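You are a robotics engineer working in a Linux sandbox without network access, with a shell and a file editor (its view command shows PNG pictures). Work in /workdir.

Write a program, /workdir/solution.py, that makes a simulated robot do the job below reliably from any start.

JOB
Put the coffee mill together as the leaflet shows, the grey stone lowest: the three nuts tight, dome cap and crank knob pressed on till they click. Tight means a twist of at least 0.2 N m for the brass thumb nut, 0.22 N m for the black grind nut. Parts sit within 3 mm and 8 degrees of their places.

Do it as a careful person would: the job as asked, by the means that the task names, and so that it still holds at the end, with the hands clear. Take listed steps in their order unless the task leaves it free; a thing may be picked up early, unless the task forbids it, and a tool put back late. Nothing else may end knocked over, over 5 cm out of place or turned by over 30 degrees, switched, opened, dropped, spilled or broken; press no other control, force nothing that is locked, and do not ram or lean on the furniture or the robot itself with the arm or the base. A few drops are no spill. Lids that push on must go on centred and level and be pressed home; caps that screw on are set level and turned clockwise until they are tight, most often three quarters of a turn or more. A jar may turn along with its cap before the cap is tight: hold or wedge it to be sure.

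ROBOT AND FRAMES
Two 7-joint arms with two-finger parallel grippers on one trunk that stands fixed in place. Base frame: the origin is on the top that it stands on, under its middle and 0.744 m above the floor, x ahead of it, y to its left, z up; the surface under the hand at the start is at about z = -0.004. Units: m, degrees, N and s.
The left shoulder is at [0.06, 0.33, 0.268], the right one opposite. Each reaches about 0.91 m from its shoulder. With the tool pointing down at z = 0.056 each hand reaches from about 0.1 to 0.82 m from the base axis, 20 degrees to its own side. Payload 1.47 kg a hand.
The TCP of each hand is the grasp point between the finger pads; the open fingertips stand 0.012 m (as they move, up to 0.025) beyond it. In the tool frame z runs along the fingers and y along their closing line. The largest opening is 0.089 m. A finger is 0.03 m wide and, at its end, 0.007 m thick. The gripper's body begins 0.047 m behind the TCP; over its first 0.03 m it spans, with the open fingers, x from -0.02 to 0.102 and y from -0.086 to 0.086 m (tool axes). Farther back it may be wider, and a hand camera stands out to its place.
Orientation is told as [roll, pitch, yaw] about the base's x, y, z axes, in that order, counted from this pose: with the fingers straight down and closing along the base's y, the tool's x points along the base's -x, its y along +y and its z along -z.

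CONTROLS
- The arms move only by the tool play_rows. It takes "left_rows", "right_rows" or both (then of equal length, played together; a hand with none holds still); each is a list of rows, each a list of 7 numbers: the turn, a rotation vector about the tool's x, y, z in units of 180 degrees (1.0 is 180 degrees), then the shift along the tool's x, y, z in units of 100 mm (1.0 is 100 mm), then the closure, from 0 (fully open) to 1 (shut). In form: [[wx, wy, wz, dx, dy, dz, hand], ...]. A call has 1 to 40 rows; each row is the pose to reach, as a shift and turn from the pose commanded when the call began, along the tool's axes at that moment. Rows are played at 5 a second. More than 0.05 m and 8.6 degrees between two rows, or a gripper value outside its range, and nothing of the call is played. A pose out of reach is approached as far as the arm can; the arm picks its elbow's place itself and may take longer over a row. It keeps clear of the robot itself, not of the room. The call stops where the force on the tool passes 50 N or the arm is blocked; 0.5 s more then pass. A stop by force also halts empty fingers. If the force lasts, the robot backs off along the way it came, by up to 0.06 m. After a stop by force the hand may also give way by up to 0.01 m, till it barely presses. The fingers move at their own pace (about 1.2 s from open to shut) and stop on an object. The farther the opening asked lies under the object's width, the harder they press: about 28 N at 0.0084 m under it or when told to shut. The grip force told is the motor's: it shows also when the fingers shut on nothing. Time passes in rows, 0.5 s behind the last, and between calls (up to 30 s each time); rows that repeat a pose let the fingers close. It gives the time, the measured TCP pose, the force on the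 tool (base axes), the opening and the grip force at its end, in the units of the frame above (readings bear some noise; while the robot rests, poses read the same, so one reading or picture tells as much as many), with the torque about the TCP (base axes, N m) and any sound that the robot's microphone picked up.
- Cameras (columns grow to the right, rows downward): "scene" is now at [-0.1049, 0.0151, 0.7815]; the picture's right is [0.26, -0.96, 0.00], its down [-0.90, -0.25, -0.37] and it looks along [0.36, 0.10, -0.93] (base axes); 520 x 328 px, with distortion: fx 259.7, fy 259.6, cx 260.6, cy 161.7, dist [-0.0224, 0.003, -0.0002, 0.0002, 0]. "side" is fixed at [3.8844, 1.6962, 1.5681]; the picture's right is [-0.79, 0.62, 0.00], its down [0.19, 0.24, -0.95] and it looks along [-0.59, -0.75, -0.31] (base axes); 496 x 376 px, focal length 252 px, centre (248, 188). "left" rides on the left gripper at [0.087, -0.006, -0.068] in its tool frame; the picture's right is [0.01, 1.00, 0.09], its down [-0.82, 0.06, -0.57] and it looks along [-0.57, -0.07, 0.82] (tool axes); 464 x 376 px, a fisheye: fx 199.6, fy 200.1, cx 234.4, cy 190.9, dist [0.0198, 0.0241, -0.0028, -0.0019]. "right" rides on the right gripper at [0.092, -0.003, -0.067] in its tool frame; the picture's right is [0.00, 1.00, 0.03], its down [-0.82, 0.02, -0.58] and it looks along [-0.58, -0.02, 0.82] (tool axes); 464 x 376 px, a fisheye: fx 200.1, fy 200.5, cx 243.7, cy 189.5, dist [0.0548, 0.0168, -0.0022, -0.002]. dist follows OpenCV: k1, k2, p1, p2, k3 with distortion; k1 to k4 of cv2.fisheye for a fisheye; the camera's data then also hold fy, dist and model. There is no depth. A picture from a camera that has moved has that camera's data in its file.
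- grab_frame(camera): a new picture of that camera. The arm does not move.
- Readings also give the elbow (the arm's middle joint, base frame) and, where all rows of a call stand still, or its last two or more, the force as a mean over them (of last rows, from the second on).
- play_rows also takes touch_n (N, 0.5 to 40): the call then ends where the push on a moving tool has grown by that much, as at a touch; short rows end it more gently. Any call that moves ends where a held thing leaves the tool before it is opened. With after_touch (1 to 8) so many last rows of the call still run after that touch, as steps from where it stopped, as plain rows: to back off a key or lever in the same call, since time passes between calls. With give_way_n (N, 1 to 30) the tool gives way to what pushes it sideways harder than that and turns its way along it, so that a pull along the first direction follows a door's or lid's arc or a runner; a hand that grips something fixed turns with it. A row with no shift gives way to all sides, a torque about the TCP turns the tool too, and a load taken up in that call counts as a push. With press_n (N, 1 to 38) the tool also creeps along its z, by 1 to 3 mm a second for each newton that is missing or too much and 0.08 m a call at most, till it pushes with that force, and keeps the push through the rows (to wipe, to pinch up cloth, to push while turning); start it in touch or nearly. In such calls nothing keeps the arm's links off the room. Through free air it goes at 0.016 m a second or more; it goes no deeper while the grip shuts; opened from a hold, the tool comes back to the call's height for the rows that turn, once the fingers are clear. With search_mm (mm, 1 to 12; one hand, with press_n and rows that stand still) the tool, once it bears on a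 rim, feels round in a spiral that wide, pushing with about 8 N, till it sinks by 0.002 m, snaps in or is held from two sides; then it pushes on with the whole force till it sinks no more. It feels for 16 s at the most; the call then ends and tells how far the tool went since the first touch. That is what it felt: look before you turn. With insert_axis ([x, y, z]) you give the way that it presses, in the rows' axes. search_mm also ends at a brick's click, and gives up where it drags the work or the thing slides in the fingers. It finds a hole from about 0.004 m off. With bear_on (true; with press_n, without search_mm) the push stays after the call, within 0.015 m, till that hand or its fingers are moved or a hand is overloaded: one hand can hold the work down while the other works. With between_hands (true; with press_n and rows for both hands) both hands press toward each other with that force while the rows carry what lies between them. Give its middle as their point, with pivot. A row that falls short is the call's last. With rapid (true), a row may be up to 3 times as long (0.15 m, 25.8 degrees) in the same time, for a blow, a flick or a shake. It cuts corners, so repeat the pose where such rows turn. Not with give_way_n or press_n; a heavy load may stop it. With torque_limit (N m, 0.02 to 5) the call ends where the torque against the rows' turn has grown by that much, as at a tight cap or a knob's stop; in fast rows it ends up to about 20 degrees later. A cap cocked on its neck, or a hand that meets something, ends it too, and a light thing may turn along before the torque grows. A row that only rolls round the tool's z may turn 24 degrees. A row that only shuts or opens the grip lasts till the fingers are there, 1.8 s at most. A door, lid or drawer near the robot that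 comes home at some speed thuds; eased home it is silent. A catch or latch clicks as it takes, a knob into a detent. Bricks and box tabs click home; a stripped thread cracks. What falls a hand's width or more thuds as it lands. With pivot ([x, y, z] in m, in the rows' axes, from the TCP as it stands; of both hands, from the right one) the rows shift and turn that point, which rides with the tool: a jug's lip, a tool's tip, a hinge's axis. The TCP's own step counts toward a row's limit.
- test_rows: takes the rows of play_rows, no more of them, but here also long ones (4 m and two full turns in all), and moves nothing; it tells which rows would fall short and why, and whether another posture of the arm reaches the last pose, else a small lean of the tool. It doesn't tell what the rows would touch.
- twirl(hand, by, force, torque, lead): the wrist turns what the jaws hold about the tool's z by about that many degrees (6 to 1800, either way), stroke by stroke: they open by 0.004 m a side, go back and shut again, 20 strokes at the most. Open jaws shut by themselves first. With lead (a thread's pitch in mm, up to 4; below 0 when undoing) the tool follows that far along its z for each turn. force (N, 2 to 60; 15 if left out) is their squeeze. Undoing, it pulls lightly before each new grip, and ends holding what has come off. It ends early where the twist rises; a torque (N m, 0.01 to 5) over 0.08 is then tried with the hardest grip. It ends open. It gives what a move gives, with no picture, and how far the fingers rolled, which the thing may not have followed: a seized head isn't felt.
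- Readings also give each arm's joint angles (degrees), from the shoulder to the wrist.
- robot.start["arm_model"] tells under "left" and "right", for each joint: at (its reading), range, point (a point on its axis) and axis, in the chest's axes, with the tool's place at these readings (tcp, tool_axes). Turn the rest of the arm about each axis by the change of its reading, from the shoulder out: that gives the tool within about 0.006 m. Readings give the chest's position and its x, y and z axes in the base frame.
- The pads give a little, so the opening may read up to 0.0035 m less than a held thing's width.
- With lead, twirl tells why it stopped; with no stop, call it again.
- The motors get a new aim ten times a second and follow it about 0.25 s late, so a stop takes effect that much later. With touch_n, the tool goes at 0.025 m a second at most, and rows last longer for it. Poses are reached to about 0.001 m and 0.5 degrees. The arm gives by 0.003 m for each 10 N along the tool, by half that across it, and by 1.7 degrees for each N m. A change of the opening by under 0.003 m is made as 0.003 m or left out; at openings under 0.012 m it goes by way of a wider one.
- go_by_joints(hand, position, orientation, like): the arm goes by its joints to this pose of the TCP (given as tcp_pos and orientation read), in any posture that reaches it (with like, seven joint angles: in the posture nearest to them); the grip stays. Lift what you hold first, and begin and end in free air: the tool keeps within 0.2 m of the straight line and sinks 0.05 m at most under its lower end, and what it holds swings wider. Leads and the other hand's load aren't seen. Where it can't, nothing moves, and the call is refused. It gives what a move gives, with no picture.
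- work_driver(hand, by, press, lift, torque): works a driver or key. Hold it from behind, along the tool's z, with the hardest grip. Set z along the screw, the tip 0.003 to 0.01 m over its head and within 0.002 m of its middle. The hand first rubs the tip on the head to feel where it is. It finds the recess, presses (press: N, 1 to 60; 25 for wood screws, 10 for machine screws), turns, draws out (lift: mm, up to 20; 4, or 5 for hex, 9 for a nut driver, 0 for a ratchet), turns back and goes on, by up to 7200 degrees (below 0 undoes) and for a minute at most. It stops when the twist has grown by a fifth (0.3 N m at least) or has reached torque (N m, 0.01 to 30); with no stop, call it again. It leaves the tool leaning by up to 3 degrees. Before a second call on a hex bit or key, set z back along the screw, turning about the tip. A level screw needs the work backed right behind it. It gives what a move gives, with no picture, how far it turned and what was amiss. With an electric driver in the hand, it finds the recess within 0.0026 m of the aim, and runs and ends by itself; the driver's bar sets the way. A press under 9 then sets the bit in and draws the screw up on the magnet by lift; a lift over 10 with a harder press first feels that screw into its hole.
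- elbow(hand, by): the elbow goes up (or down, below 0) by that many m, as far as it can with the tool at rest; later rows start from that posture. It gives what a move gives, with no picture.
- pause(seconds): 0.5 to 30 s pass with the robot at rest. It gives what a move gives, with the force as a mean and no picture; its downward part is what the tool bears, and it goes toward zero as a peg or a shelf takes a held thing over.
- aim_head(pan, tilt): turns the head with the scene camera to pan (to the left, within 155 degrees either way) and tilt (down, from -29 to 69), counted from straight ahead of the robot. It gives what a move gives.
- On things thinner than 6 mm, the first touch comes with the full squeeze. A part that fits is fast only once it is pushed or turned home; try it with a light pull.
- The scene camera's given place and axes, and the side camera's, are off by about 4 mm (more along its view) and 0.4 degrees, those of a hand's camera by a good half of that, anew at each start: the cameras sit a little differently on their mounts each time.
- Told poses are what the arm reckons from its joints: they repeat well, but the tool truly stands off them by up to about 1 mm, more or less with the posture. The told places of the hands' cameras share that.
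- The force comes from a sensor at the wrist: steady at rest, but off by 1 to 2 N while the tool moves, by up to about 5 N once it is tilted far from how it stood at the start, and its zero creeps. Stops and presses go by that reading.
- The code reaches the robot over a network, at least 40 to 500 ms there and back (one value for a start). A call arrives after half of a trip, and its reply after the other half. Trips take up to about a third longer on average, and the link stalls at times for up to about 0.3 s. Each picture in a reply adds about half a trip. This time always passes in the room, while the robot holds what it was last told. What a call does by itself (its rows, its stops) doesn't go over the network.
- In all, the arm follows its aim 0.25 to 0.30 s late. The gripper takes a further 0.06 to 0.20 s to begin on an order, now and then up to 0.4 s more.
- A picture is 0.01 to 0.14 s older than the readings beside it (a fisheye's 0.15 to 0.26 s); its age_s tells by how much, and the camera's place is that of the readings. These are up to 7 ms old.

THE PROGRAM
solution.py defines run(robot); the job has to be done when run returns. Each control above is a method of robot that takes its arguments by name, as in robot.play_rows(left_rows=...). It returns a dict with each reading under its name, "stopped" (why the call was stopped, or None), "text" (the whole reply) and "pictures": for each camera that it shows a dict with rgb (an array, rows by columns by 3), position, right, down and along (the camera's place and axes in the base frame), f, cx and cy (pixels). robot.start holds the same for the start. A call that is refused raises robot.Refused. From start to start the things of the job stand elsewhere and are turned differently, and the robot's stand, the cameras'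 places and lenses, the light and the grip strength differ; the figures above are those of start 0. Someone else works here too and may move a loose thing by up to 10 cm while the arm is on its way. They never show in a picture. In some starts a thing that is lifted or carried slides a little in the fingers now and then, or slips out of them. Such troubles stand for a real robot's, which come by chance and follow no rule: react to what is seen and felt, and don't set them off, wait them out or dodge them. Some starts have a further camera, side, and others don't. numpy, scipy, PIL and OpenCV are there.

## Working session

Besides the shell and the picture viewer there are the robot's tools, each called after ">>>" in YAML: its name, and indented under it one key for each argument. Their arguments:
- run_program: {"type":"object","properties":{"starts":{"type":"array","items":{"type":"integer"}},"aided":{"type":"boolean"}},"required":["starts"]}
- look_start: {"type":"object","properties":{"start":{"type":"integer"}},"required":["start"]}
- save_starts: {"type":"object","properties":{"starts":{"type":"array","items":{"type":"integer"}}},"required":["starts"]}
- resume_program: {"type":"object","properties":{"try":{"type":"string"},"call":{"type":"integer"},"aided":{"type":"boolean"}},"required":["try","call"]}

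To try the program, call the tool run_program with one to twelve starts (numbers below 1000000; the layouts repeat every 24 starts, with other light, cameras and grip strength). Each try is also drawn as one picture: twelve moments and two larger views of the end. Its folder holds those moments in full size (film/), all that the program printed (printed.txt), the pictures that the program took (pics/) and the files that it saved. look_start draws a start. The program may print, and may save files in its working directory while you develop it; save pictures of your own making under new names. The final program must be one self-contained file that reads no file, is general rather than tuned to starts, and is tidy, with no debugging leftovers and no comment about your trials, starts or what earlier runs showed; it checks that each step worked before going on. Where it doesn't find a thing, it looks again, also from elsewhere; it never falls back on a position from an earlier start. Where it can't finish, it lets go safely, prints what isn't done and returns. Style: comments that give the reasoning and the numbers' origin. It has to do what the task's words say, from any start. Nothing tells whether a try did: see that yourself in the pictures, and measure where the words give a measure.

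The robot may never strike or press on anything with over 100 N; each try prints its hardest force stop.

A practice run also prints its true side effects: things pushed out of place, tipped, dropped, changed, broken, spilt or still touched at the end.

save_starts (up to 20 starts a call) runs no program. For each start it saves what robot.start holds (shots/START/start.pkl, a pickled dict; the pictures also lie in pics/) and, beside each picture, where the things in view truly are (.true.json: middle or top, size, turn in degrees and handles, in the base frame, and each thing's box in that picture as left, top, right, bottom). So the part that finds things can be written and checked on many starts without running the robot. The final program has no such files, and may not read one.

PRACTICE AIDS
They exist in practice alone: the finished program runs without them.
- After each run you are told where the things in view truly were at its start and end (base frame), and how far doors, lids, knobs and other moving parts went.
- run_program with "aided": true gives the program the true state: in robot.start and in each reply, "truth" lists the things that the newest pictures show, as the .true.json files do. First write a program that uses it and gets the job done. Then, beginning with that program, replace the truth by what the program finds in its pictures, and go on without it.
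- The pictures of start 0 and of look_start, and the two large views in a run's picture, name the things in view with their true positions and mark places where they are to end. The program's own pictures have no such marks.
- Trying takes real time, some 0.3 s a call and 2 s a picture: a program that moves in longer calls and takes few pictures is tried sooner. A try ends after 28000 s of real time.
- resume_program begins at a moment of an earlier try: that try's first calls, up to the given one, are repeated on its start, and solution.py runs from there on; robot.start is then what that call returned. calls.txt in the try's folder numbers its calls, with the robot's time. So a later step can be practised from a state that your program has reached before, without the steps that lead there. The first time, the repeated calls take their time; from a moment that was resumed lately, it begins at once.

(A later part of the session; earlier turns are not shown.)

```bash
cd /workdir; cat src/d_arm.py
```

```text
from c_view import *  # DEV

# ----------------------------------------------------------------------------
# The arms
# ----------------------------------------------------------------------------


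class Trouble(Exception):
    """A step did not work out; it may be tried again."""
    weight = 1.0  # how many of a step's tries it uses up


class NoWay(Trouble):
    """A move was refused; nothing has been touched."""
    weight = 0.5


class Moved(Trouble):
    """A part is not where the plan took it to be."""
    weight = 0.5


class Lost(Trouble):
    """A part does not show anywhere on the table; few further searches are worth their time."""
    weight = 3.5


class Stuck(Trouble):
    """Trying again would only force something."""
    weight = np.inf


def polar_line(first, last, step):
    """Places from one to another in Arm.polar's terms, a step or 0.4 degrees to its mm apart."""
    bearing, distance, height, twist, tilt = last - first
    length = norm([np.radians(bearing) * max(first[1], last[1]), distance, height])
    return np.linspace(first, last, int(max(length, np.hypot(bearing + twist, tilt) / 0.4) / step) + 2)


def hops(first, last):
    """Places from one to another in Arm.polar's terms. They lie so close that a move
    by the joints from each to the next keeps within about 15 mm of the line."""
    bearing, distance, _, twist, tilt = np.abs(last - first)
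    count = max(bearing / 60, distance / 150, tilt / 36, twist * max(abs(first[4]), abs(last[4])) / 1600)
    return np.linspace(first, last, int(count) + 2)[1:]


class Arm:
    """One arm with its gripper and camera, kept with its elbow up."""

    # From robot.start["arm_model"]: shoulder to elbow and elbow to wrist (each bent
    # away from its joint's axis), the wrist's side offset, and wrist to TCP.
    UPPER_ARM, UPPER_ARM_BEND, FOREARM, FOREARM_BEND = 297.7, 10.16, 351.2, 12.75
    WRIST_OFFSET, HAND = 76.0, 247.0

    def __init__(self, robot, name):
        self.robot, self.name = robot, name
        self.outward = 1 if name == 'left' else -1
        self.shoulder = np.array([60.0, 330.0 * self.outward, 268.0])
        self.reply = robot.pause(seconds=0.5)
        self.closure = max(0.0, 1 - self.opening / FULL_OPENING)
        self.told_mount = inverse(self.tool) @ camera_pose(self._picture())
        self.mount = self.told_mount.copy()
        self.cast = np.zeros(3)  # by which the colours in its pictures are off
        self.mill = None  # the mill's pose as this arm reckons it
        self.aim = self.tool  # the commanded pose, from which rows count
        self.clicks = 0  # how many were heard during its moves

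    def reading(self, name):
        return np.array(self.reply[f'{self.name}_{name}'], float)

    @property
    def tool(self):
        roll, pitch, yaw = self.reading('orientation')
        return shift(*self.reading('tcp_pos') * 1000) @ turn(z=yaw) @ turn(y=pitch) @ turn(x=roll) @ turn(y=180)

    @property
    def opening(self):
        return float(self.reading('opening')) * 1000

    @property
    def twist(self):
        """The torque that the tool puts on a thing, clockwise seen from above."""
        return float(self.reading('ft_torque')[2])

    def call(self, control, **arguments):
        self.reply = getattr(self.robot, control)(**arguments)
        self.clicks += 'snap' in str(self.reply.get('heard'))
        log_call(self, control, arguments)  # DEV
        return self.reply['stopped']

    def _picture(self):
        return self.robot.grab_frame(camera=self.name)['pictures'][self.name]

    def look(self):
        self.call('pause', seconds=0.5)  # a picture is up to 0.26 s older than its readings
        return log_view(View(self._picture(), self))  # DEV
        return View(self._picture(), self)

    def polar(self, tool):
        """A pose as bearing and distance from the shoulder, height, wrist turn and tilt.
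        A straight line in these keeps the wrist inside its range."""
        offset = tool[:3, 3] - self.shoulder
        side, tilt = side_and_tilt(tool)
        return np.array([azimuth(offset), norm(offset[:2]), tool[2, 3], wrap(side - azimuth(offset)), tilt])

    def from_polar(self, bearing, distance, height, twist, tilt):
        point = self.shoulder * [1, 1, 0] + heading(bearing) * distance + UP * height
        return tool_pose(point, bearing + twist, tilt)

    def posture(self, tool):
        """The joint angles that go with a tool pose, and the places of the upper arm's end,
        the elbow and the wrist. None where the arm does not reach the pose with its elbow up."""
        axis = tool[:3, 2]
        hub = tool[:3, 3] - self.HAND * axis - self.shoulder
        ahead = forearm = unit(hub * [1, 1, 0])
        for _ in range(5):  # the wrist's offset lies in the plane of forearm and tool
            offset = unit(forearm - (forearm @ axis) * axis + 0.1 * (ahead - (ahead @ axis) * axis))
            wrist = hub - self.WRIST_OFFSET * offset
            span = norm(wrist)
            if not 150 < span < 644 or wrist @ ahead < 65 or offset @ (ahead + UP / 2) < 0.3:
                return None  # folded up (139 mm), stretched (649 mm) or flipped over
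            along = (span ** 2 + self.UPPER_ARM ** 2 - self.FOREARM ** 2) / (2 * span)
            outward = wrist / span
            upward = unit(UP - outward * outward[2])
            elbow = outward * along + upward * np.sqrt(self.UPPER_ARM ** 2 - along ** 2)
            dip = np.arctan2(elbow @ upward, span - along) + np.radians(self.FOREARM_BEND)
            forearm = outward * np.cos(dip) - upward * np.sin(dip)
        hinge, wrist_hinge = heading(azimuth(wrist) + 90), np.cross(offset, axis)
        lean = angle_about(hinge, UP, elbow) - self.UPPER_ARM_BEND
        angles = np.array([-azimuth(wrist), lean, 0, angle_about(hinge, UP, forearm) % 360 - lean,
                           -angle_about(forearm, hinge, wrist_hinge), angle_about(wrist_hinge, forearm, axis),
                           -angle_about(axis, offset, tool[:3, 0])])
        angles[::2] *= self.outward  # the arms are mirror images
        corner = 293 * (UP * np.cos(np.radians(lean)) + heading(azimuth(wrist)) * np.sin(np.radians(lean)))
        return angles, self.shoulder + [corner, elbow, wrist]

    def reaches(self, tool, wrist_range=160):
        """The last joint turns by 175 degrees either way; some of that is kept in hand."""
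        posture = self.posture(tool)
        bearing, _, _, twist, _ = self.polar(tool)
        return posture is not None and max(abs(posture[0][6]), abs(twist)) < wrist_range and abs(bearing) < 170

    def _rows(self, poses):
        rows, last = [], np.zeros(3)
        for step in inverse(self.aim) @ poses:
            short = rotation_vector(step)  # past half a turn it flips, and is carried on the long way
            last = min(short, short - 360 * unit(short), key=lambda vector: norm(vector - last))
            rows.append([*last / 180, *step[:3, 3] / 100, self.closure])
        return {f'{self.name}_rows': np.array(rows).tolist()}

    def allows(self, poses):
        """Whether the robot finds that it would keep clear of itself along the poses."""
        corners = [self.polar(pose) for pose in poses]
        places = np.vstack([polar_line(*ends, 50)[1:] for ends in zip(corners, corners[1:])])
        poses = [self.from_polar(*place) for place in places[::-(len(places) // 40 + 1)][::-1]]
        try:
            text = self.robot.test_rows(**self._rows(poses))['text']  # DEV
            if 'every row is in reach' not in text: log('   test', self.name, self.polar(poses[-1]), len(poses), text[:200].replace('\n', ' '))  # DEV
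            return 'would meet' not in text  # DEV
            return 'would meet' not in self.robot.test_rows(**self._rows(poses))['text']
        except self.robot.Refused:
            return False

    def play(self, poses, **options):
        """Plays poses as rows; returns why that stopped, or None."""
        for start in range(0, len(poses), 40):
            batch = poses[start:start + 40]
            stopped = self.call('play_rows', **self._rows(batch), **options)
            way, self.aim = unit(batch[-1][:3, 3] - self.aim[:3, 3]), batch[-1]
            missed = self.tool[:3, 3] - self.aim[:3, 3]
            if stopped and "row's line" in stopped:
                self.aim = shift(*way * (way @ missed)) @ self.aim
            elif stopped or 'press_n' in options:
                self.aim = self.tool
            elif norm(missed) > 4 + 0.3 * options.get('touch_n', 10):  # the arm gives 0.3 mm to the newton
                self.aim, stopped = self.tool, 'the arm fell short'
            if stopped:
                return stopped
        return None

    def line(self, goal, step=25.0):
        change = inverse(self.aim) @ goal
        count = int(max(norm(change[:3, 3]) / step, norm(rotation_vector(change)) / 8)) + 1
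        return [between(self.aim, goal, (k + 1) / count) for k in range(count)]

    def move(self, poses):
        """Plays poses through free air."""
        stopped = self.play(poses)
        if stopped:
            raise Trouble(stopped)

    def go_straight(self, goal, step=25.0):
        if not np.allclose(goal, self.aim, atol=0.01):
            self.move(self.line(goal, step))

    def rise(self, by, step=25.0):
        self.go_straight(shift(z=by) @ self.aim, step)

    def feel(self, goal, force=4, step=5.0):
        """Goes toward the goal until it touches something; returns how far it stayed short."""
        self.play(self.line(goal, step), touch_n=force)
        return norm((goal - self.aim)[:3, 3])

    def grip(self, opening):
        self.closure = float(np.clip(1 - opening / FULL_OPENING, 0, 1))
        self.play([self.aim])

    def hop(self, goal):
        """Goes by the joints, with the elbow straight above the arm's line. Over many rows the
        elbow would drift aside and down; and this is absolute, where rows are relative."""
        orientation = Rotation.from_matrix((goal @ turn(y=180))[:3, :3]).as_euler('xyz', degrees=True)
        try:
            stopped = self.call('go_by_joints', hand=self.name, position=(goal[:3, 3] / 1000).tolist(),
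                                orientation=orientation.tolist(), like=self.posture(goal)[0].tolist())
        except self.robot.Refused as refusal:
            raise NoWay(refusal) from None
        self.aim = self.tool if stopped else goal
        if stopped:
            raise Trouble(stopped)

    def sweep(self, bearing, distance, height, twist=0, tilt=0):
        """Goes to a place above all things. The angles count away from the robot's middle."""
        place = np.array([bearing * self.outward, distance, height, twist * self.outward, tilt])
        for place in hops(self.polar(self.aim), place):
            self.hop(self.from_polar(*place))
```

```bash
cd /workdir; cat src/j_job.py | grep -v "# DEV" | sed -n 1,420p
```

```text
# ----------------------------------------------------------------------------
# The job
# ----------------------------------------------------------------------------


class Job:
    TIGHT = 0.32  # N m: the 0.2 and 0.22 asked for, and half as much again
    LEAST_TIGHT = 0.26  # N m: still enough where the fingers slip on the nut before that
    # Bearing, distance and height of an idle hand. The shoulder's link juts out to the
    # arm's inner side; with the arm turned this far back it is out of the other one's way.
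    PARK = 135, 400, 420
    # Bearing, distance and wrist turn for the survey. The hand hides what is behind its
    # camera, so it is turned to and fro until every place shows from at least two of them.
    OUTLOOKS = ((42, 500, 0), (14, 500, 0), (-14, 500, 0), (-42, 500, 0),
                (-65, 265, -70), (-30, 265, -30), (20, 265, 30), (55, 300, 90), (120, 300, -90))
    # The hand's tilts and distances for a look at something. How a part lies shows best from low down.
    CLOSE_UP = (25, 70), (10, 70), (0, 100), (-25, 170), (-45, 200)
    OVERVIEW = (0, 230), (20, 230), (-25, 300), (-45, 330)
    # As it gets tight, the grind nut drags the crank clockwise by some 4 degrees. The parts below follow
    # less, for the play in their square holes. Each is set back by its share beforehand.
    DRAG = {'sleeve': 2, 'white stone': 1.5, 'worm': 3, 'crank': 4}

    def __init__(self, robot):
        self.troubles = Trouble, robot.Refused, ValueError  # the last is raised by a fit that has nothing to go by
        self.arms = [Arm(robot, name) for name in ('left', 'right')]
        self.world = self.planner = None
        self.active = None  # the arm that is not parked
        self.trail = []  # the poses that it has passed since, each with its opening there
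        self.load = None  # the part in its fingers, and the tool's pose in the part's frame
        self.decoys = []  # what was taken for a part, but was not there to be gripped
        self.survey_offsets = itertools.cycle((0, 60, 30))  # each survey looks from other places than the last

    # Getting about

    def step_back(self, arm):
        """Out of a cramped place, the empty hand goes back the way it came."""
        pose, opening = self.trail[-1]
        arm.rise(max(0, (pose - arm.aim)[2, 3]))
        if arm.opening > opening + 3:
            arm.grip(opening)
        arm.hop(pose)
        self.trail.pop()

    def leave_other_arm(self):
        """By the other arm's shoulder, the robot may refuse every new way."""
        arm = self.active
        with suppress(Trouble):
            while self.trail and norm((arm.aim[:3, 3] - arm.shoulder * [1, -1, 1])[:2]) < 280:
                self.step_back(arm)

    def park(self):
        arm = self.active
        if arm and self.world:
            bearing, distance, height = self.PARK
            goal, hand = arm.from_polar(bearing * arm.outward, distance, height, 0, 0), empty_hand(arm.opening)
            while self.trail and not any(self.world.routes(arm, arm.aim, goal, hand)):
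                self.step_back(arm)
            self.travel(arm, goal, hand)
        elif arm:
            arm.sweep(*self.PARK)
        self.active, self.trail = None, []

    def use(self, arm):
        """Only one arm is over the table at a time."""
        if arm is not self.active:
            self.park()
            self.active = arm

    def way_to(self, arm, goal, hand):
        """A way that is clear of the things and of the robot itself, or None."""
        for way in itertools.islice(self.world.routes(arm, arm.aim, goal, hand), 3):
            self.use(arm)
            if arm.allows([arm.aim, *way, goal]):
                return way
        return None

    def travel(self, arm, goal, hand, opening=None):
        # The robot tests rows, in which the elbow drifts; by the joints it may get through all the same.
        way = self.way_to(arm, goal, hand) or next(self.world.routes(arm, arm.aim, goal, hand), None)
        if way is None:
            raise NoWay('there is no clear way')
        arm.go_straight(way[0])
        if arm.posture(way[0]):
            self.trail.append((way[0], arm.opening))
        for pose in way[1:]:
            arm.hop(pose)
            self.trail.append((pose, arm.opening))
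        if opening is not None and abs(arm.opening - opening) > 3:
            arm.grip(opening)
        # The map may lack something, so the hand comes down slowly enough to stop at a touch.
        if self.load or np.allclose(goal, arm.aim, atol=0.01):
            arm.go_straight(goal)
        elif arm.feel(goal, 12, 25) > 4:
            raise Trouble('the hand met something')

    def go(self, arm, goal, opening):
        """Takes the empty hand to the goal, with the fingers that far open."""
        self.use(arm)
        self.travel(arm, goal, empty_hand(arm.opening, opening), opening)

    def easiest(self, choices, opening, least=10):
        """Of (arm, tool pose) choices, those that the empty hand can go to, the easiest first."""
        costs = [(self.planner.strain(arm, tool, opening, opening, least) + 2 * (arm is not self.active)
                  + norm(rotation_vector(inverse(arm.aim) @ tool)) / 150, (arm, tool)) for arm, tool in choices]
        for cost, (arm, tool) in sorted(costs, key=first_item):
            if cost < np.inf and self.way_to(arm, tool, empty_hand(arm.opening, opening)):
                yield arm, tool

    def reach_for(self, point, opening, above, arms=None):
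        """Brings an upright hand over the point; returns the arm and the pose with the fingertips on the point."""
        self.planner.redraw(())
        tools = [tool_pose(point + UP * (fingertip(opening) + above), side) for side in range(0, 360, 30)]
        for arm, tool in self.easiest(itertools.product(arms or self.arms, tools), opening, 6):
            self.go(arm, tool, opening)
            return arm, shift(z=-above) @ tool
        raise NoWay('it is out of reach')

    # Looking

    def get_ready(self):
        """Lifts both hands above all things and turns the arms outward, before anything is known of the table."""
        self.world, self.active, self.trail = None, None, []
        for arm in self.arms:
            arm.play(arm.line(shift(z=max(0, 400 - arm.aim[2, 3])) @ arm.aim))
        for arm in sorted(self.arms, key=lambda arm: -arm.aim[1, 3] * arm.outward):
            self.use(arm)
            for bearing in max(arm.polar(arm.aim)[0] * arm.outward, -10) + np.array([0, 25, 50]):
                with suppress(Trouble):
                    arm.hop(arm.from_polar(bearing * arm.outward, *self.PARK[1:], 0, 0))
                    break

    def survey(self):
        """Pairs of pictures of the whole table, from two arcs about each shoulder, over the top of the leaflet."""
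        views, offset = [], next(self.survey_offsets)
        for arm in self.arms:
            self.park()
            self.use(arm)
            arm.grip(FULL_OPENING)
            for bearing, distance, twist in self.OUTLOOKS:
                for step in (0, 40):
                    arm.sweep(bearing, distance + offset + step, World.TALLEST + 50, twist, -25)
                    views.append(arm.look())
        return views

    def look_at(self, point, stances, count=3):
        """Pictures of a point from different sides, each in the first of the stances that there is room for."""
        self.planner.redraw(())
        sides, views = range(0, 360, 30), []
        top = np.r_[point[:2], max(point[2], self.world.support(point) + 8)]

        def choices():
            for tilt, distance in stances:
                tools = [tool_pose(point, side, tilt) @ shift(z=-distance) for side in sides]
                yield from self.easiest([(arm, tool) for arm in self.arms for tool in tools
                                         if self.world.in_sight(tool @ arm.mount, top)], FULL_OPENING)

        for _ in range(count):
            for arm, tool in itertools.islice(choices(), 3):
                with suppress(NoWay):
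                    self.go(arm, tool, FULL_OPENING)
                    views.append(arm.look())
                    sides = [side for side in sides if abs(wrap(side - side_and_tilt(tool)[0])) > 80]
                    break
        return views

    def measure_mill(self, survey):
        """Calibrates each hand's camera on the mill, from all round it and by touching the spindle."""
        world, spindle_tops = self.world, {}
        views = [view for arm in self.arms
                 for view in nearest_views([view for view in survey if view.arm is arm], world.mill[:3, 3], 3)]
        tip = apply(world.mill, UP * SPINDLE_TOP * world.scale)
        for arm in reversed(self.arms):
            bearing = azimuth(tip - arm.shoulder)
            for twist, tilt in ((-135, 0), (-45, -30), (45, 0), (135, -30), (135, 20), (-45, 20)):
                choices = [(arm, tool_pose(tip + UP * 35, bearing + twist + more, tilt)) for more in (0, -20, 20)]
                for _, tool in self.easiest(choices, FULL_OPENING):
                    with suppress(NoWay):
                        self.go(arm, tool, FULL_OPENING)
                        views.append(arm.look())
                        break
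            try:
                _, tool = self.reach_for(tip, 0, 20, [arm])
            except NoWay:
                continue  # this arm will not work at the mill
            if arm.feel(shift(z=-15) @ tool, 3, 3) > 0.5:
                spindle_tops[arm] = arm.tool[2, 3] - fingertip(0)
            arm.rise(25)
        world.scale = calibrate(views, self.arms, world.mill, world.scale, spindle_tops)
        world.mill = between(*(arm.mill for arm in self.arms), 0.5)

    def take_stock(self):
        """Maps the table, measures the mill and finds the parts."""
        self.get_ready()
        pairs = self.survey()
        # The table is told to lie at about -4 mm; its height is fitted along with the mill's place, turn and size.
        support, mill, scale = find_slab(pairs[::2], BODY, 'dark', -4.0, (15, 15, 4, 5, 0.04))
        if support < 0.3:
            raise Trouble('the mill was not found')
        world = self.world = World(pairs, mill, scale)
        self.planner, views = Planner(world, self.arms, self.way_to), pairs[::2]
        self.measure_mill(views)
        world.board = find_board(views, BOARD.scaled(world.scale), world.table_z)
        world.loose = [Part(kind.scaled(world.scale)) for kind in KINDS]
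        world.map_others(pairs)
        self.arms[0].cast = self.arms[1].cast = world.colour_cast(views)
        # Big parts first, and plain ones before doubtful ones: each one found rules out its place.
        by_size = sorted(world.loose, key=lambda part: -np.prod(np.ptp(part.kind.shape.points, axis=0)[:2]))
        for part in by_size:
            score, pose = search(views, world, part.kind)
            part.pose, part.guess = pose if score > PLAIN_MATCH else None, pose
        if not self.seek(by_size, views):  # what is missing may have been moved meanwhile
            self.seek(by_size, self.survey()[::2])
        return True

    def seek(self, parts, views, fallen=False):
        """Looks for the parts in pictures of the whole table; returns whether all were found."""
        world = self.world
        for part in parts:
            if part.kind.name in ON_BOARD and world.board is not None and part.last_seen is None:
                self.confirm(part, views, (apply(world.board, [ON_BOARD[part.kind.name] * world.scale, 0, 0]), 35))
            self.confirm(part, views, None, fallen)
        return all(part.pose is not None for part in parts)

    def confirm(self, part, views, near, fallen=False):
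        """Finds the part in the pictures and makes sure of it from close by."""
        wrong = []
        for askew in sorted({False, fallen}):
            for _ in range(3):
                if part.pose is not None:
                    return True
                score, pose = search(views, self.world, part.kind, near, wrong, askew)
                if self.decoys and score < 2 * WEAK_MATCH:  # a better match is the part itself, missed by the fingers
                    score, pose = search(views, self.world, part.kind, near, wrong + self.decoys, askew)
                if score < WEAK_MATCH * 0.7:
                    break
                wrong.append(Part(part.kind, pose))
                part.guess, spot = pose, wrong[-1].middle
                close = self.look_at(spot, self.CLOSE_UP, 2 + fallen) or nearest_views(views, spot, 3)
                self.recognise(part, close, spot, part.kind.rests, fallen and len(close) > 1)
        part.guess = part.pose
        return part.pose is not None

    def recognise(self, part, views, spot, rests, fallen=False):
        """Takes the part's pose from close pictures, or forgets it if the part is not at the spot."""
        score, pose = examine(views, self.world, part.kind, spot, rests, fallen)
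        part.pose = pose if score > WEAK_MATCH else None

    def find(self, part):
        """Looks for a part where it was last, and then all over the table."""
        missed, part.hard_to_see = part.hard_to_see, False
        if part.last_seen is not None:
            spot = np.r_[part.last_seen[:2], self.world.table_z]
            views = self.look_at(spot, self.OVERVIEW)
            if views and self.confirm(part, views, (spot, 200), fallen=True):
                part.hard_to_see = missed and norm(part.middle - part.last_seen) < 5
                return
        pairs = self.survey()
        self.world.map_others(pairs)
        if not self.seek([part], pairs[::2], fallen=True):
            self.decoys = []
            raise Lost('it was not found')

    # Taking parts and setting them down

    @staticmethod
    def miss(part, why):
        part.pose, part.hard_to_see = None, True
        raise Moved(why)

    def doubt_neighbours(self, part, views):
        """Forgets the parts that may have been moved up to this one, unless the pictures show them in their places."""
        for other in self.world.loose:
            if (other.pose is not None and norm(other.middle - part.last_seen) < 150
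                    and match(views, other.kind.shape, refine(views, other.kind, other.pose, 1.0)) < WEAK_MATCH):
                other.pose, other.last_seen = None, other.middle

    def check_place(self, part, view):
        """Corrects the part's pose by a picture from above its grasp."""
        planned = part.pose
        self.recognise(part, [view], part.middle, [part.rest])
        if part.pose is None:
            self.miss(part, 'it is no longer there')
        # Of the turns that look alike, take the one that the plan was made for.
        turned = azimuth(part.pose[:3, 1]) - azimuth(planned[:3, 1])
        error = wrap(turned, part.kind.period_at(part.rest) or 1e-6)
        if abs(error) > 150:  # one picture is too little to be sure of that
            self.miss(part, 'it seems to lie the other way round')
        part.pose = turn_about(part.middle, error - turned) @ part.pose
        if abs(error) > 10 or norm(part.middle - part.last_seen) > 5:
            raise Moved('it lies otherwise')

    def pick(self, part, grasp):
        arm, kind, planned = grasp.arm, part.kind, part.pose
        self.world.redraw()
        self.go(arm, shift(z=HOVER) @ grasp.tool, grasp.opening)
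        views, blockers = [arm.look()], self.world.blockers(part.middle)
        by_sight = (not part.hard_to_see and not self.world.askew(part)
                    and self.world.in_sight(views[0].camera, part.middle + UP * 8))
        part.hard_to_see, part.last_seen = False, part.middle
        if by_sight:
            self.check_place(part, views[0])
        tool = part.pose @ inverse(planned) @ grasp.tool
        arm.go_straight(shift(z=HOVER - 5) @ tool)
        if arm.feel(tool, 5) > 3:
            part.pose = None
            self.doubt_neighbours(part, views)
            raise Trouble('the hand met something on its way down')
        views.append(arm.look())
        part.pose = refine(views, kind, part.pose, 1.0, blockers) if by_sight else planned
        # From so low only its edges tell: they come to 0.35 and more, and without it to about 0.1.
        if (by_sight and self.world.in_sight(views[1].camera, part.middle)
                and outline_support(views[1:], kind.shape, part.pose, blockers=blockers) < 0.25):
            self.miss(part, 'it is not between the fingers')
        arm.grip(0)
        held = inverse(arm.tool) @ part.pose
        if len(kind.sides) <= 4 and kind.name != 'crank' or part.rest % 180:
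            held[:3, :3] = grasp.hold[:3, :3].T  # flat faces are squared up by the fingers
        held[1, 3] = -held[1, 2] * kind.height / 2  # and every part is centred
        self.load = part, inverse(held)
        if arm.opening < 3 and kind.name != 'washer':  # the thin washer is easily missed
            self.decoys.append(Part(kind, part.pose))
        part.pose = None
        self.check_load(arm)
        arm.rise(LIFT, 10)

    def check_load(self, arm):
        part, hold = self.load
        span = part.kind.span(hold)
        if not span * part.kind.neck - 5 < arm.opening < span + 3:  # the pads give by up to 3.5 mm
            raise Trouble('it is not held')

    def carry(self, arm, pose):
        """Takes the held part to the pose; returns the hold as it is on arrival, and how plainly that shows."""
        part, hold = self.load
        self.world.redraw([part])
        self.travel(arm, pose @ hold, laden_hand(part.kind, hold))
        self.check_load(arm)
        hold, support = hold_seen(arm.look(), part.kind, hold)
        self.load = part, hold
        return hold, support

    def let_go(self, arm, pose):
        (part, hold), self.load = self.load, None
        arm.grip(max(arm.opening, part.kind.span(hold)) + 10)
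        part.pose, part.last_seen = pose, arm.tool[:3, 3]
        return part

    def set_down(self, arm, pose):
        hold, _ = self.carry(arm, shift(z=LIFT) @ pose)
        arm.go_straight(shift(z=LIFT - 5) @ pose @ hold)
        arm.feel(shift(z=-8) @ pose @ hold, 3, 4)
        self.let_go(arm, pose).settle(self.world.table_z)
        arm.rise(HOVER, 15)

    def free_hand(self):
        """Sets down what is held, if that can be done, and draws the hand back."""
        arm = self.active
        if arm is None:
            return
        if self.load and arm.opening > 5:
            part, hold = self.load
            try:
                self.check_load(arm)
                arm.feel(shift(z=HOVER) @ arm.aim, 12)
                self.planner.redraw([part])
                pose = self.planner.resting_place(Part(part.kind, arm.tool @ inverse(hold)), arm, hold)
                if pose is not None:
                    return self.set_down(arm, pose)
            except Trouble:
                pass
            if self.load and arm.opening > 5:
                arm.feel(shift(z=self.world.table_z - arm.aim[2, 3]) @ arm.aim)
        if self.load:
            self.let_go(arm, None)
        elif arm.closure == 1 and arm.opening > 5:
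            arm.grip(arm.opening + 10)
        if arm.aim[2, 3] < World.TALLEST - HOVER:
            arm.play(arm.line(shift(z=HOVER) @ arm.aim, 15))

    # Mounting

    def mounted(self, name):
        return next(part for part in self.world.mounted if part.kind.name == name)

    def pin(self, knob):
        """The knob's pose in the crank's frame."""
        return shift(CRANK_PIN * self.world.scale, 0, knob.seat - self.mounted('crank').kind.seat)

    def seats(self, kind):
        """The poses in the mill's frame that the part may be lowered to."""
        scale = self.world.scale
        if kind.name == 'drawer':
            places = [shift(0, (FRONT + DRAWER_HALF - DRAWER_OUT) * scale, kind.seat + 1)]
        elif kind.name == 'thumb nut':
            studs = [shift(x * scale, 0, kind.seat) for x in (STUD_X, -STUD_X)]
            places = [stud for stud in studs if all(norm((self.world.mill @ stud - part.pose)[:3, 3]) > 5
                                                    for part in self.world.mounted)]
        elif kind.name == 'knob':
            places = [inverse(self.world.mill) @ self.mounted('crank').pose @ self.pin(kind)]
        else:
            places = [shift(z=kind.seat) @ turn(z=self.DRAG.get(kind.name, 0))]
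        start = 0 if kind.period else -azimuth((self.world.mill @ places[0])[:3, 0])
        return [place @ turn(z=start + yaw) for place in places for yaw in range(0, 360, kind.period or 15)]

    def thread_on(self, arm, seat):
        """Lowers the held part over its spindle, stud or pin, and lets go of it."""
        part, _ = self.load
        kind = part.kind
        clear = self.world.support(seat[:3, 3]) - seat[2, 3] + 6
        hold, support = self.carry(arm, shift(z=clear + 8) @ seat)
        if support < 0.4 and kind.width > 40:  # a big part that hangs about as it was taken comes to 0.5 and more
            raise Trouble('it has swung round in the fingers')
        tool = shift(z=kind.short) @ seat @ hold
        arm.go_straight(shift(z=clear) @ seat @ hold)
        # The holes leave 0.6 mm all round, about as much as the cameras are off.
        # So where the part comes to bear too early, the hand feels round for the hole.
        for spiral in (3, 3, 5, 7, None):
            arm.feel(shift(z=tool[2, 3] - 3 - arm.aim[2, 3]) @ arm.aim)
            self.check_load(arm)
```

```bash
cd /workdir; cat src/j_job.py | grep -v "# DEV" | sed -n 420,720p
```

```text
            self.check_load(arm)
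            if arm.tool[2, 3] - tool[2, 3] > 3.5 and spiral:
                arm.play([arm.aim] * 3, press_n=6, search_mm=spiral, insert_axis=(-arm.aim[2, :3]).tolist())
            if arm.tool[2, 3] - tool[2, 3] <= 3.5:
                break
        else:
            raise Trouble('it does not go down to its seat')
        self.let_go(arm, self.world.mill @ inverse(arm.mill) @ seat)

    def slide_drawer(self, arm, entry):
        part, _ = self.load
        scale, inward = self.world.scale, entry[:3, 1]
        hold, _ = self.carry(arm, shift(z=25) @ entry)
        arm.go_straight(shift(z=15) @ entry @ hold)
        arm.feel(shift(z=-6) @ entry @ hold, 3, 3)
        start = shift(z=0.7) @ arm.aim
        arm.move([shift(z=4) @ start, start])  # so short a move alone would be left out
        # The slot leaves about 1.2 mm on either side and above. Where an edge catches, try beside it.
        for aside, higher in ((0, 0), (0, -0.7), (1.5, -0.3), (-1.5, -0.3), (0, 1), (3, 0), (-3, 0)):
            lane = shift(*entry[:3, 0] * aside + UP * higher) @ start
            arm.go_straight(lane, 10)
            if arm.feel(shift(*inward * (DRAWER_OUT - DRAWER_IN) * scale) @ lane, 6, 3) < 6:
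                break
        else:
            arm.go_straight(start, 10)
            raise Trouble('it does not go into its slot')
        home = shift(*inward * DRAWER_OUT * scale - UP) @ entry
        sticks_out = inward @ (home - arm.tool @ inverse(hold))[:3, 3]
        self.let_go(arm, self.world.mill @ inverse(arm.mill) @ home)
        # The fingers are now at the mill's front. They take the drawer anew by its end, and then by its knob.
        for back, stroke in ((31 * scale, 31 * scale), (19 * scale, sticks_out - 31 * scale + 4)):
            arm.go_straight(shift(*-inward * back) @ arm.aim)
            arm.grip(0)
            gripped, goal = arm.tool, shift(*inward * stroke) @ arm.aim
            if arm.feel(goal, 6, 3) > 5.5:
                arm.feel(goal, 12, 2)  # with much more, the fingers would slide
            sticks_out -= inward @ (arm.tool - gripped)[:3, 3]
            arm.grip(part.kind.width + 10)
        arm.go_straight(shift(*-inward * 12) @ arm.aim)
        if sticks_out > 3:
            raise Stuck('it does not shut')

    def turning_room(self, part):
        """The arm with the longest free stroke about a nut: (arm, tool at its start, degrees)."""
        self.planner.redraw([part])
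        width, strokes = part.kind.width, []
        for arm in self.arms:
            point = apply(arm.mill @ inverse(self.world.mill) @ part.pose, UP * (3 + fingertip(width)))
            tools = [tool_pose(point, azimuth(point - arm.shoulder) + twist) for twist in range(150, -151, -10)]
            for free, run in itertools.groupby(tools, lambda tool: self.planner.strain(
                    arm, tool, width, width + 10) < np.inf):
                run = list(run)[1:-1]
                if free and len(run) > 3:
                    strokes.append((arm, run[0], 10 * (len(run) - 1)))
        for arm, tool, stroke in sorted(strokes, key=lambda found: -found[2] - 50 * (found[0] is self.active)):
            while stroke >= 30 and self.way_to(arm, tool, empty_hand(width + 10)):
                if self.way_to(arm, tool @ turn(z=stroke), empty_hand(width + 10)):
                    return arm, tool, stroke
                stroke -= 30
        raise Trouble('there is no room to turn it')

    def screw_down(self, part):
        """Runs a nut down its thread of 1 mm pitch, stroke by stroke, and pulls it tight."""
        kind = part.kind
        arm, seated, stroke = self.turning_room(part)
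        self.go(arm, shift(z=30) @ seated, kind.width + 10)
        start = shift(z=kind.short) @ seated
        if arm.feel(start, 5) > 2:
            raise Trouble('the fingers do not get round it')
        angles, slack = np.linspace(0, stroke, int(np.ceil(stroke / 20)) + 1), []
        for _ in range(int(12 * 360 / stroke)):  # over twice the turns that the thread takes
            slack.append(arm.twist)
            arm.grip(0)
            if not -5 < arm.opening - kind.width < 3:
                arm.grip(kind.width + 10)
                raise Moved('it is not on its thread')
            sink, tight = min(1 / 360, (start[2, 3] - seated[2, 3]) / stroke), False
            if arm.play([start @ turn(z=angle) @ shift(z=sink * angle) for angle in angles[1:]], torque_limit=0.15):
                left = stroke - rotation_vector(inverse(start) @ arm.aim @ turn(z=10))[2] % 360 + 10
                tight = self.pull_tight(arm, np.median(slack), left + 10)
            arm.grip(kind.width + 10)
            part.screwed += stroke
            if tight and part.screwed < 360 * (kind.short - 3):
                raise Stuck('it jams above its seat')
            if tight:
                return
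            start = start @ shift(z=sink * stroke)
            turned = rotation_vector(inverse(start) @ arm.aim @ turn(z=10))[2] % 360 - 10
            arm.move([start @ turn(z=angle) for angle in np.linspace(turned, 0, int(turned / 20) + 2)[1:]])
        raise Trouble('it does not get tight')

    def pull_tight(self, arm, slack, room):
        """After a stop the arm springs back, so the last of the turn is made in small steps."""
        twists, most = [], 0.0
        while len(twists) < min(room, 90) / 3 and most < self.TIGHT:
            arm.play([arm.aim @ turn(z=3)])
            twists.append(arm.twist - slack)
            most = max(most, sum(twists[-3:]) / 3)  # single readings scatter by 0.03 N m
        return most >= (self.LEAST_TIGHT if len(twists) >= 30 else self.TIGHT)

    def press_home(self, part):
        """A part slides in the fingers before it clicks, so the shut fingertips push on its top."""
        top = apply(self.active.mill @ inverse(self.world.mill) @ part.pose, UP * part.kind.height)
        arm, tool = self.reach_for(top, 0, 15)
        if arm.feel(shift(z=-4) @ tool, 4, 3) < 1:
            raise Moved('it is not on its pin')
        for force in (12, 18, 24, 30, 38):
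            arm.feel(shift(z=-22) @ tool, force, 1.5)
            if any(arm.clicks for arm in self.arms):  # a light catch may have clicked while it was put on
                arm.feel(shift(z=-22) @ tool, min(force + 6, 38), 1.5)  # the click comes a millimetre before the end
                return
        raise Trouble('it does not click')

    def crank_turn(self, knob=None):
        """Measures how far the mounted crank is turned from its place."""
        crank = self.mounted('crank')
        views = self.look_at(apply(crank.pose, [50, 0, 10]), self.CLOSE_UP[2:], 2)
        if not views:
            raise Trouble('the crank cannot be seen')

        def posed(view, angle):
            return view.arm.mill @ turn(z=angle) @ shift(z=crank.kind.seat)

        def sights(q):
            for view, error in zip(views, q[1:].reshape(-1, 3)):
                pose = inverse(view.camera) @ shift(*error) @ posed(view, rough + q[0])
                knobs = [(knob.kind.shape, pose @ self.pin(knob.kind))] if knob else []
                yield from [(view, crank.kind.shape, pose, knobs)] + [(view, *seen, ()) for seen in knobs]

        rough = max(range(-60, 61), key=lambda angle: sum(
            outline_support([view], crank.kind.shape, posed(view, angle)) for view in views))
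        # With the knob on there are edges enough to fit each picture's own error of a millimetre too.
        spread = [2.0] + [1.0 if knob else 0.001] * 3 * len(views)
        fine = fit(lambda q: list(sights(q)), spread, (3, 2) * bool(knob) + (2, 1.5, 1.5))[0]
        crank.pose = self.world.mill @ turn(z=rough + fine) @ shift(z=crank.kind.seat)
        return rough + fine

    def wind_crank(self, knob, angle):
        """Turns the crank by its knob. It goes stiffly, and the hand lags by about 0.5 mm for each newton."""
        knob.pose = self.world.mill @ self.seats(knob.kind)[0]
        arm, tool = self.reach_for(apply(knob.pose, UP * knob.kind.hold), knob.kind.width + 16, 25)
        arm.feel(tool)
        arm.grip(0)
        way, gripped = (turn_about(self.world.mill[:3, 3], angle) @ tool - tool)[:3, 3], arm.tool
        ordered = gone = 0.0
        while gone < norm(way) - 0.3 and ordered < gone + 8:
            ordered += np.clip(norm(way) - gone, 1.1, 3)
            arm.go_straight(shift(*unit(way) * ordered) @ tool, 1.6)
            gone = unit(way) @ (arm.tool - gripped)[:3, 3]
        arm.grip(knob.kind.width + 16)
        arm.rise(HOVER, 15)

    def square_crank(self):
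        """Brings the knob to its place: 2.2 degrees of the crank would put it 3 mm off."""
        knob = self.mounted('knob')
        angle = self.crank_turn(knob)
        for _ in range(4):
            if abs(angle) > 1:
                self.wind_crank(knob, -angle)
                angle = self.crank_turn(knob)
        if abs(angle) > 2.2:
            raise Stuck(f'it stays turned by {angle:.0f} degrees')
        return True

    def carry_out(self, plan):
        arm, goal, at = plan.grasp.arm, self.world.mill @ plan.goal, plan.grasp.tool
        try:
            self.pick(plan.part, plan.grasp)
            at = goal @ plan.grasp.hold
            if not plan.mounts:
                return self.set_down(arm, goal)
            (self.slide_drawer if plan.part.kind.name == 'drawer' else self.thread_on)(arm, arm.mill @ plan.goal)
        except Trouble as trouble:
            if 'left the tool' not in str(trouble):  # a slip says nothing against the plan
                self.planner.setbacks.append((arm, at))
            raise
        self.world.loose.remove(plan.part)
        self.world.mounted.append(plan.part)

    def advance(self, part, seats):
        """Makes the next move toward mounting a part; returns whether it is on the mill then."""
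        for lost in self.world.loose:
            if lost.pose is None and (lost is part or lost.last_seen is not None):
                self.find(lost)
        plan = self.planner.next_move(part, seats)
        if plan is None and self.active:  # the hand may be hemmed in where it is
            self.park()
            return False
        if plan is None:
            if not self.planner.setbacks:  # then it may well be something else that looks like the part
                self.decoys.append(Part(part.kind, part.pose))
                part.pose = None
            self.planner.setbacks = []
            raise Trouble('no hand can bring it to its place')
        self.carry_out(plan)
        return part in self.world.mounted

    def fasten(self, part):
        try:
            if part.kind.name in ('thumb nut', 'grind nut'):
                self.screw_down(part)
            elif part.kind.name in ('cap', 'knob'):
                self.press_home(part)
        except Moved:
            self.world.mounted.remove(part)
            self.world.loose.append(part)
            part.pose, part.screwed = None, 0
            raise
        return True

    def persist(self, step, tries):
        """Repeats a step until it tells that it is done; gives up after so many troubles."""
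        for _ in range(4 * tries):
            try:
                if step():
                    return
            except self.troubles as trouble:
                self.free_hand()
                if isinstance(trouble, NoWay) or 'fell short' in str(trouble):
                    self.leave_other_arm()
                tries -= getattr(trouble, 'weight', 1)
                if tries <= 0:
                    raise
        raise Trouble('it gets no nearer to its place')

    def mount(self, part):
        if part.kind.name == 'knob':  # its pin has moved with the grind nut
            self.persist(lambda: self.crank_turn() is not None, 3)
        seats, self.planner.setbacks = self.seats(part.kind), []
        for arm in self.arms:
            arm.clicks = 0
        self.persist(lambda: (part in self.world.mounted or self.advance(part, seats)) and self.fasten(part), 10)
        self.free_hand()


def run(robot):
    job, to_do = Job(robot), [kind.name for kind in KINDS] + ['setting of the crank']
    try:
        job.persist(job.take_stock, 3)
        for part in list(job.world.loose):
            job.mount(part)
            to_do.remove(part.kind.name)
        job.persist(job.square_crank, 3)
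    except job.troubles as trouble:
        print(f'Stopped at the {to_do[0]}: {trouble}. Not done: {", ".join(to_do)}.')
    with suppress(*job.troubles):
        job.park()
```

```bash
cd /workdir; cat pv.py | head -30; python pv.py 54:458:91,92,93,96,97,98,99,100,104,105,107,108,109,110,111,115
```

```text
# pv.py RUN:START:indices  (python slices into the sorted pics)
from dev import *
import glob,json
ims=[]
for a in sys.argv[1:]:
    run,st,sel=a.split(':',2); F=sorted(glob.glob(f'runs/{int(run):03d}_start{st}/pics/*.png'),key=lambda f:int(f.split('/')[-1].split('_')[0]))
    for i in eval('np.r_['+sel+']'):
        f=F[i]; j=json.load(open(f[:-3]+'json')); im=gam(cv2.imread(f)[...,::-1])
        ims.append(label(cv2.resize(im,None,fx=.68,fy=.68,interpolation=cv2.INTER_AREA),f"{st} {f.split('/')[-1][:-4]} {(np.array(j['position'])*1000).round().astype(int)}"))
wr('v/a.png',tile(ims,min(4,len(ims))))
```

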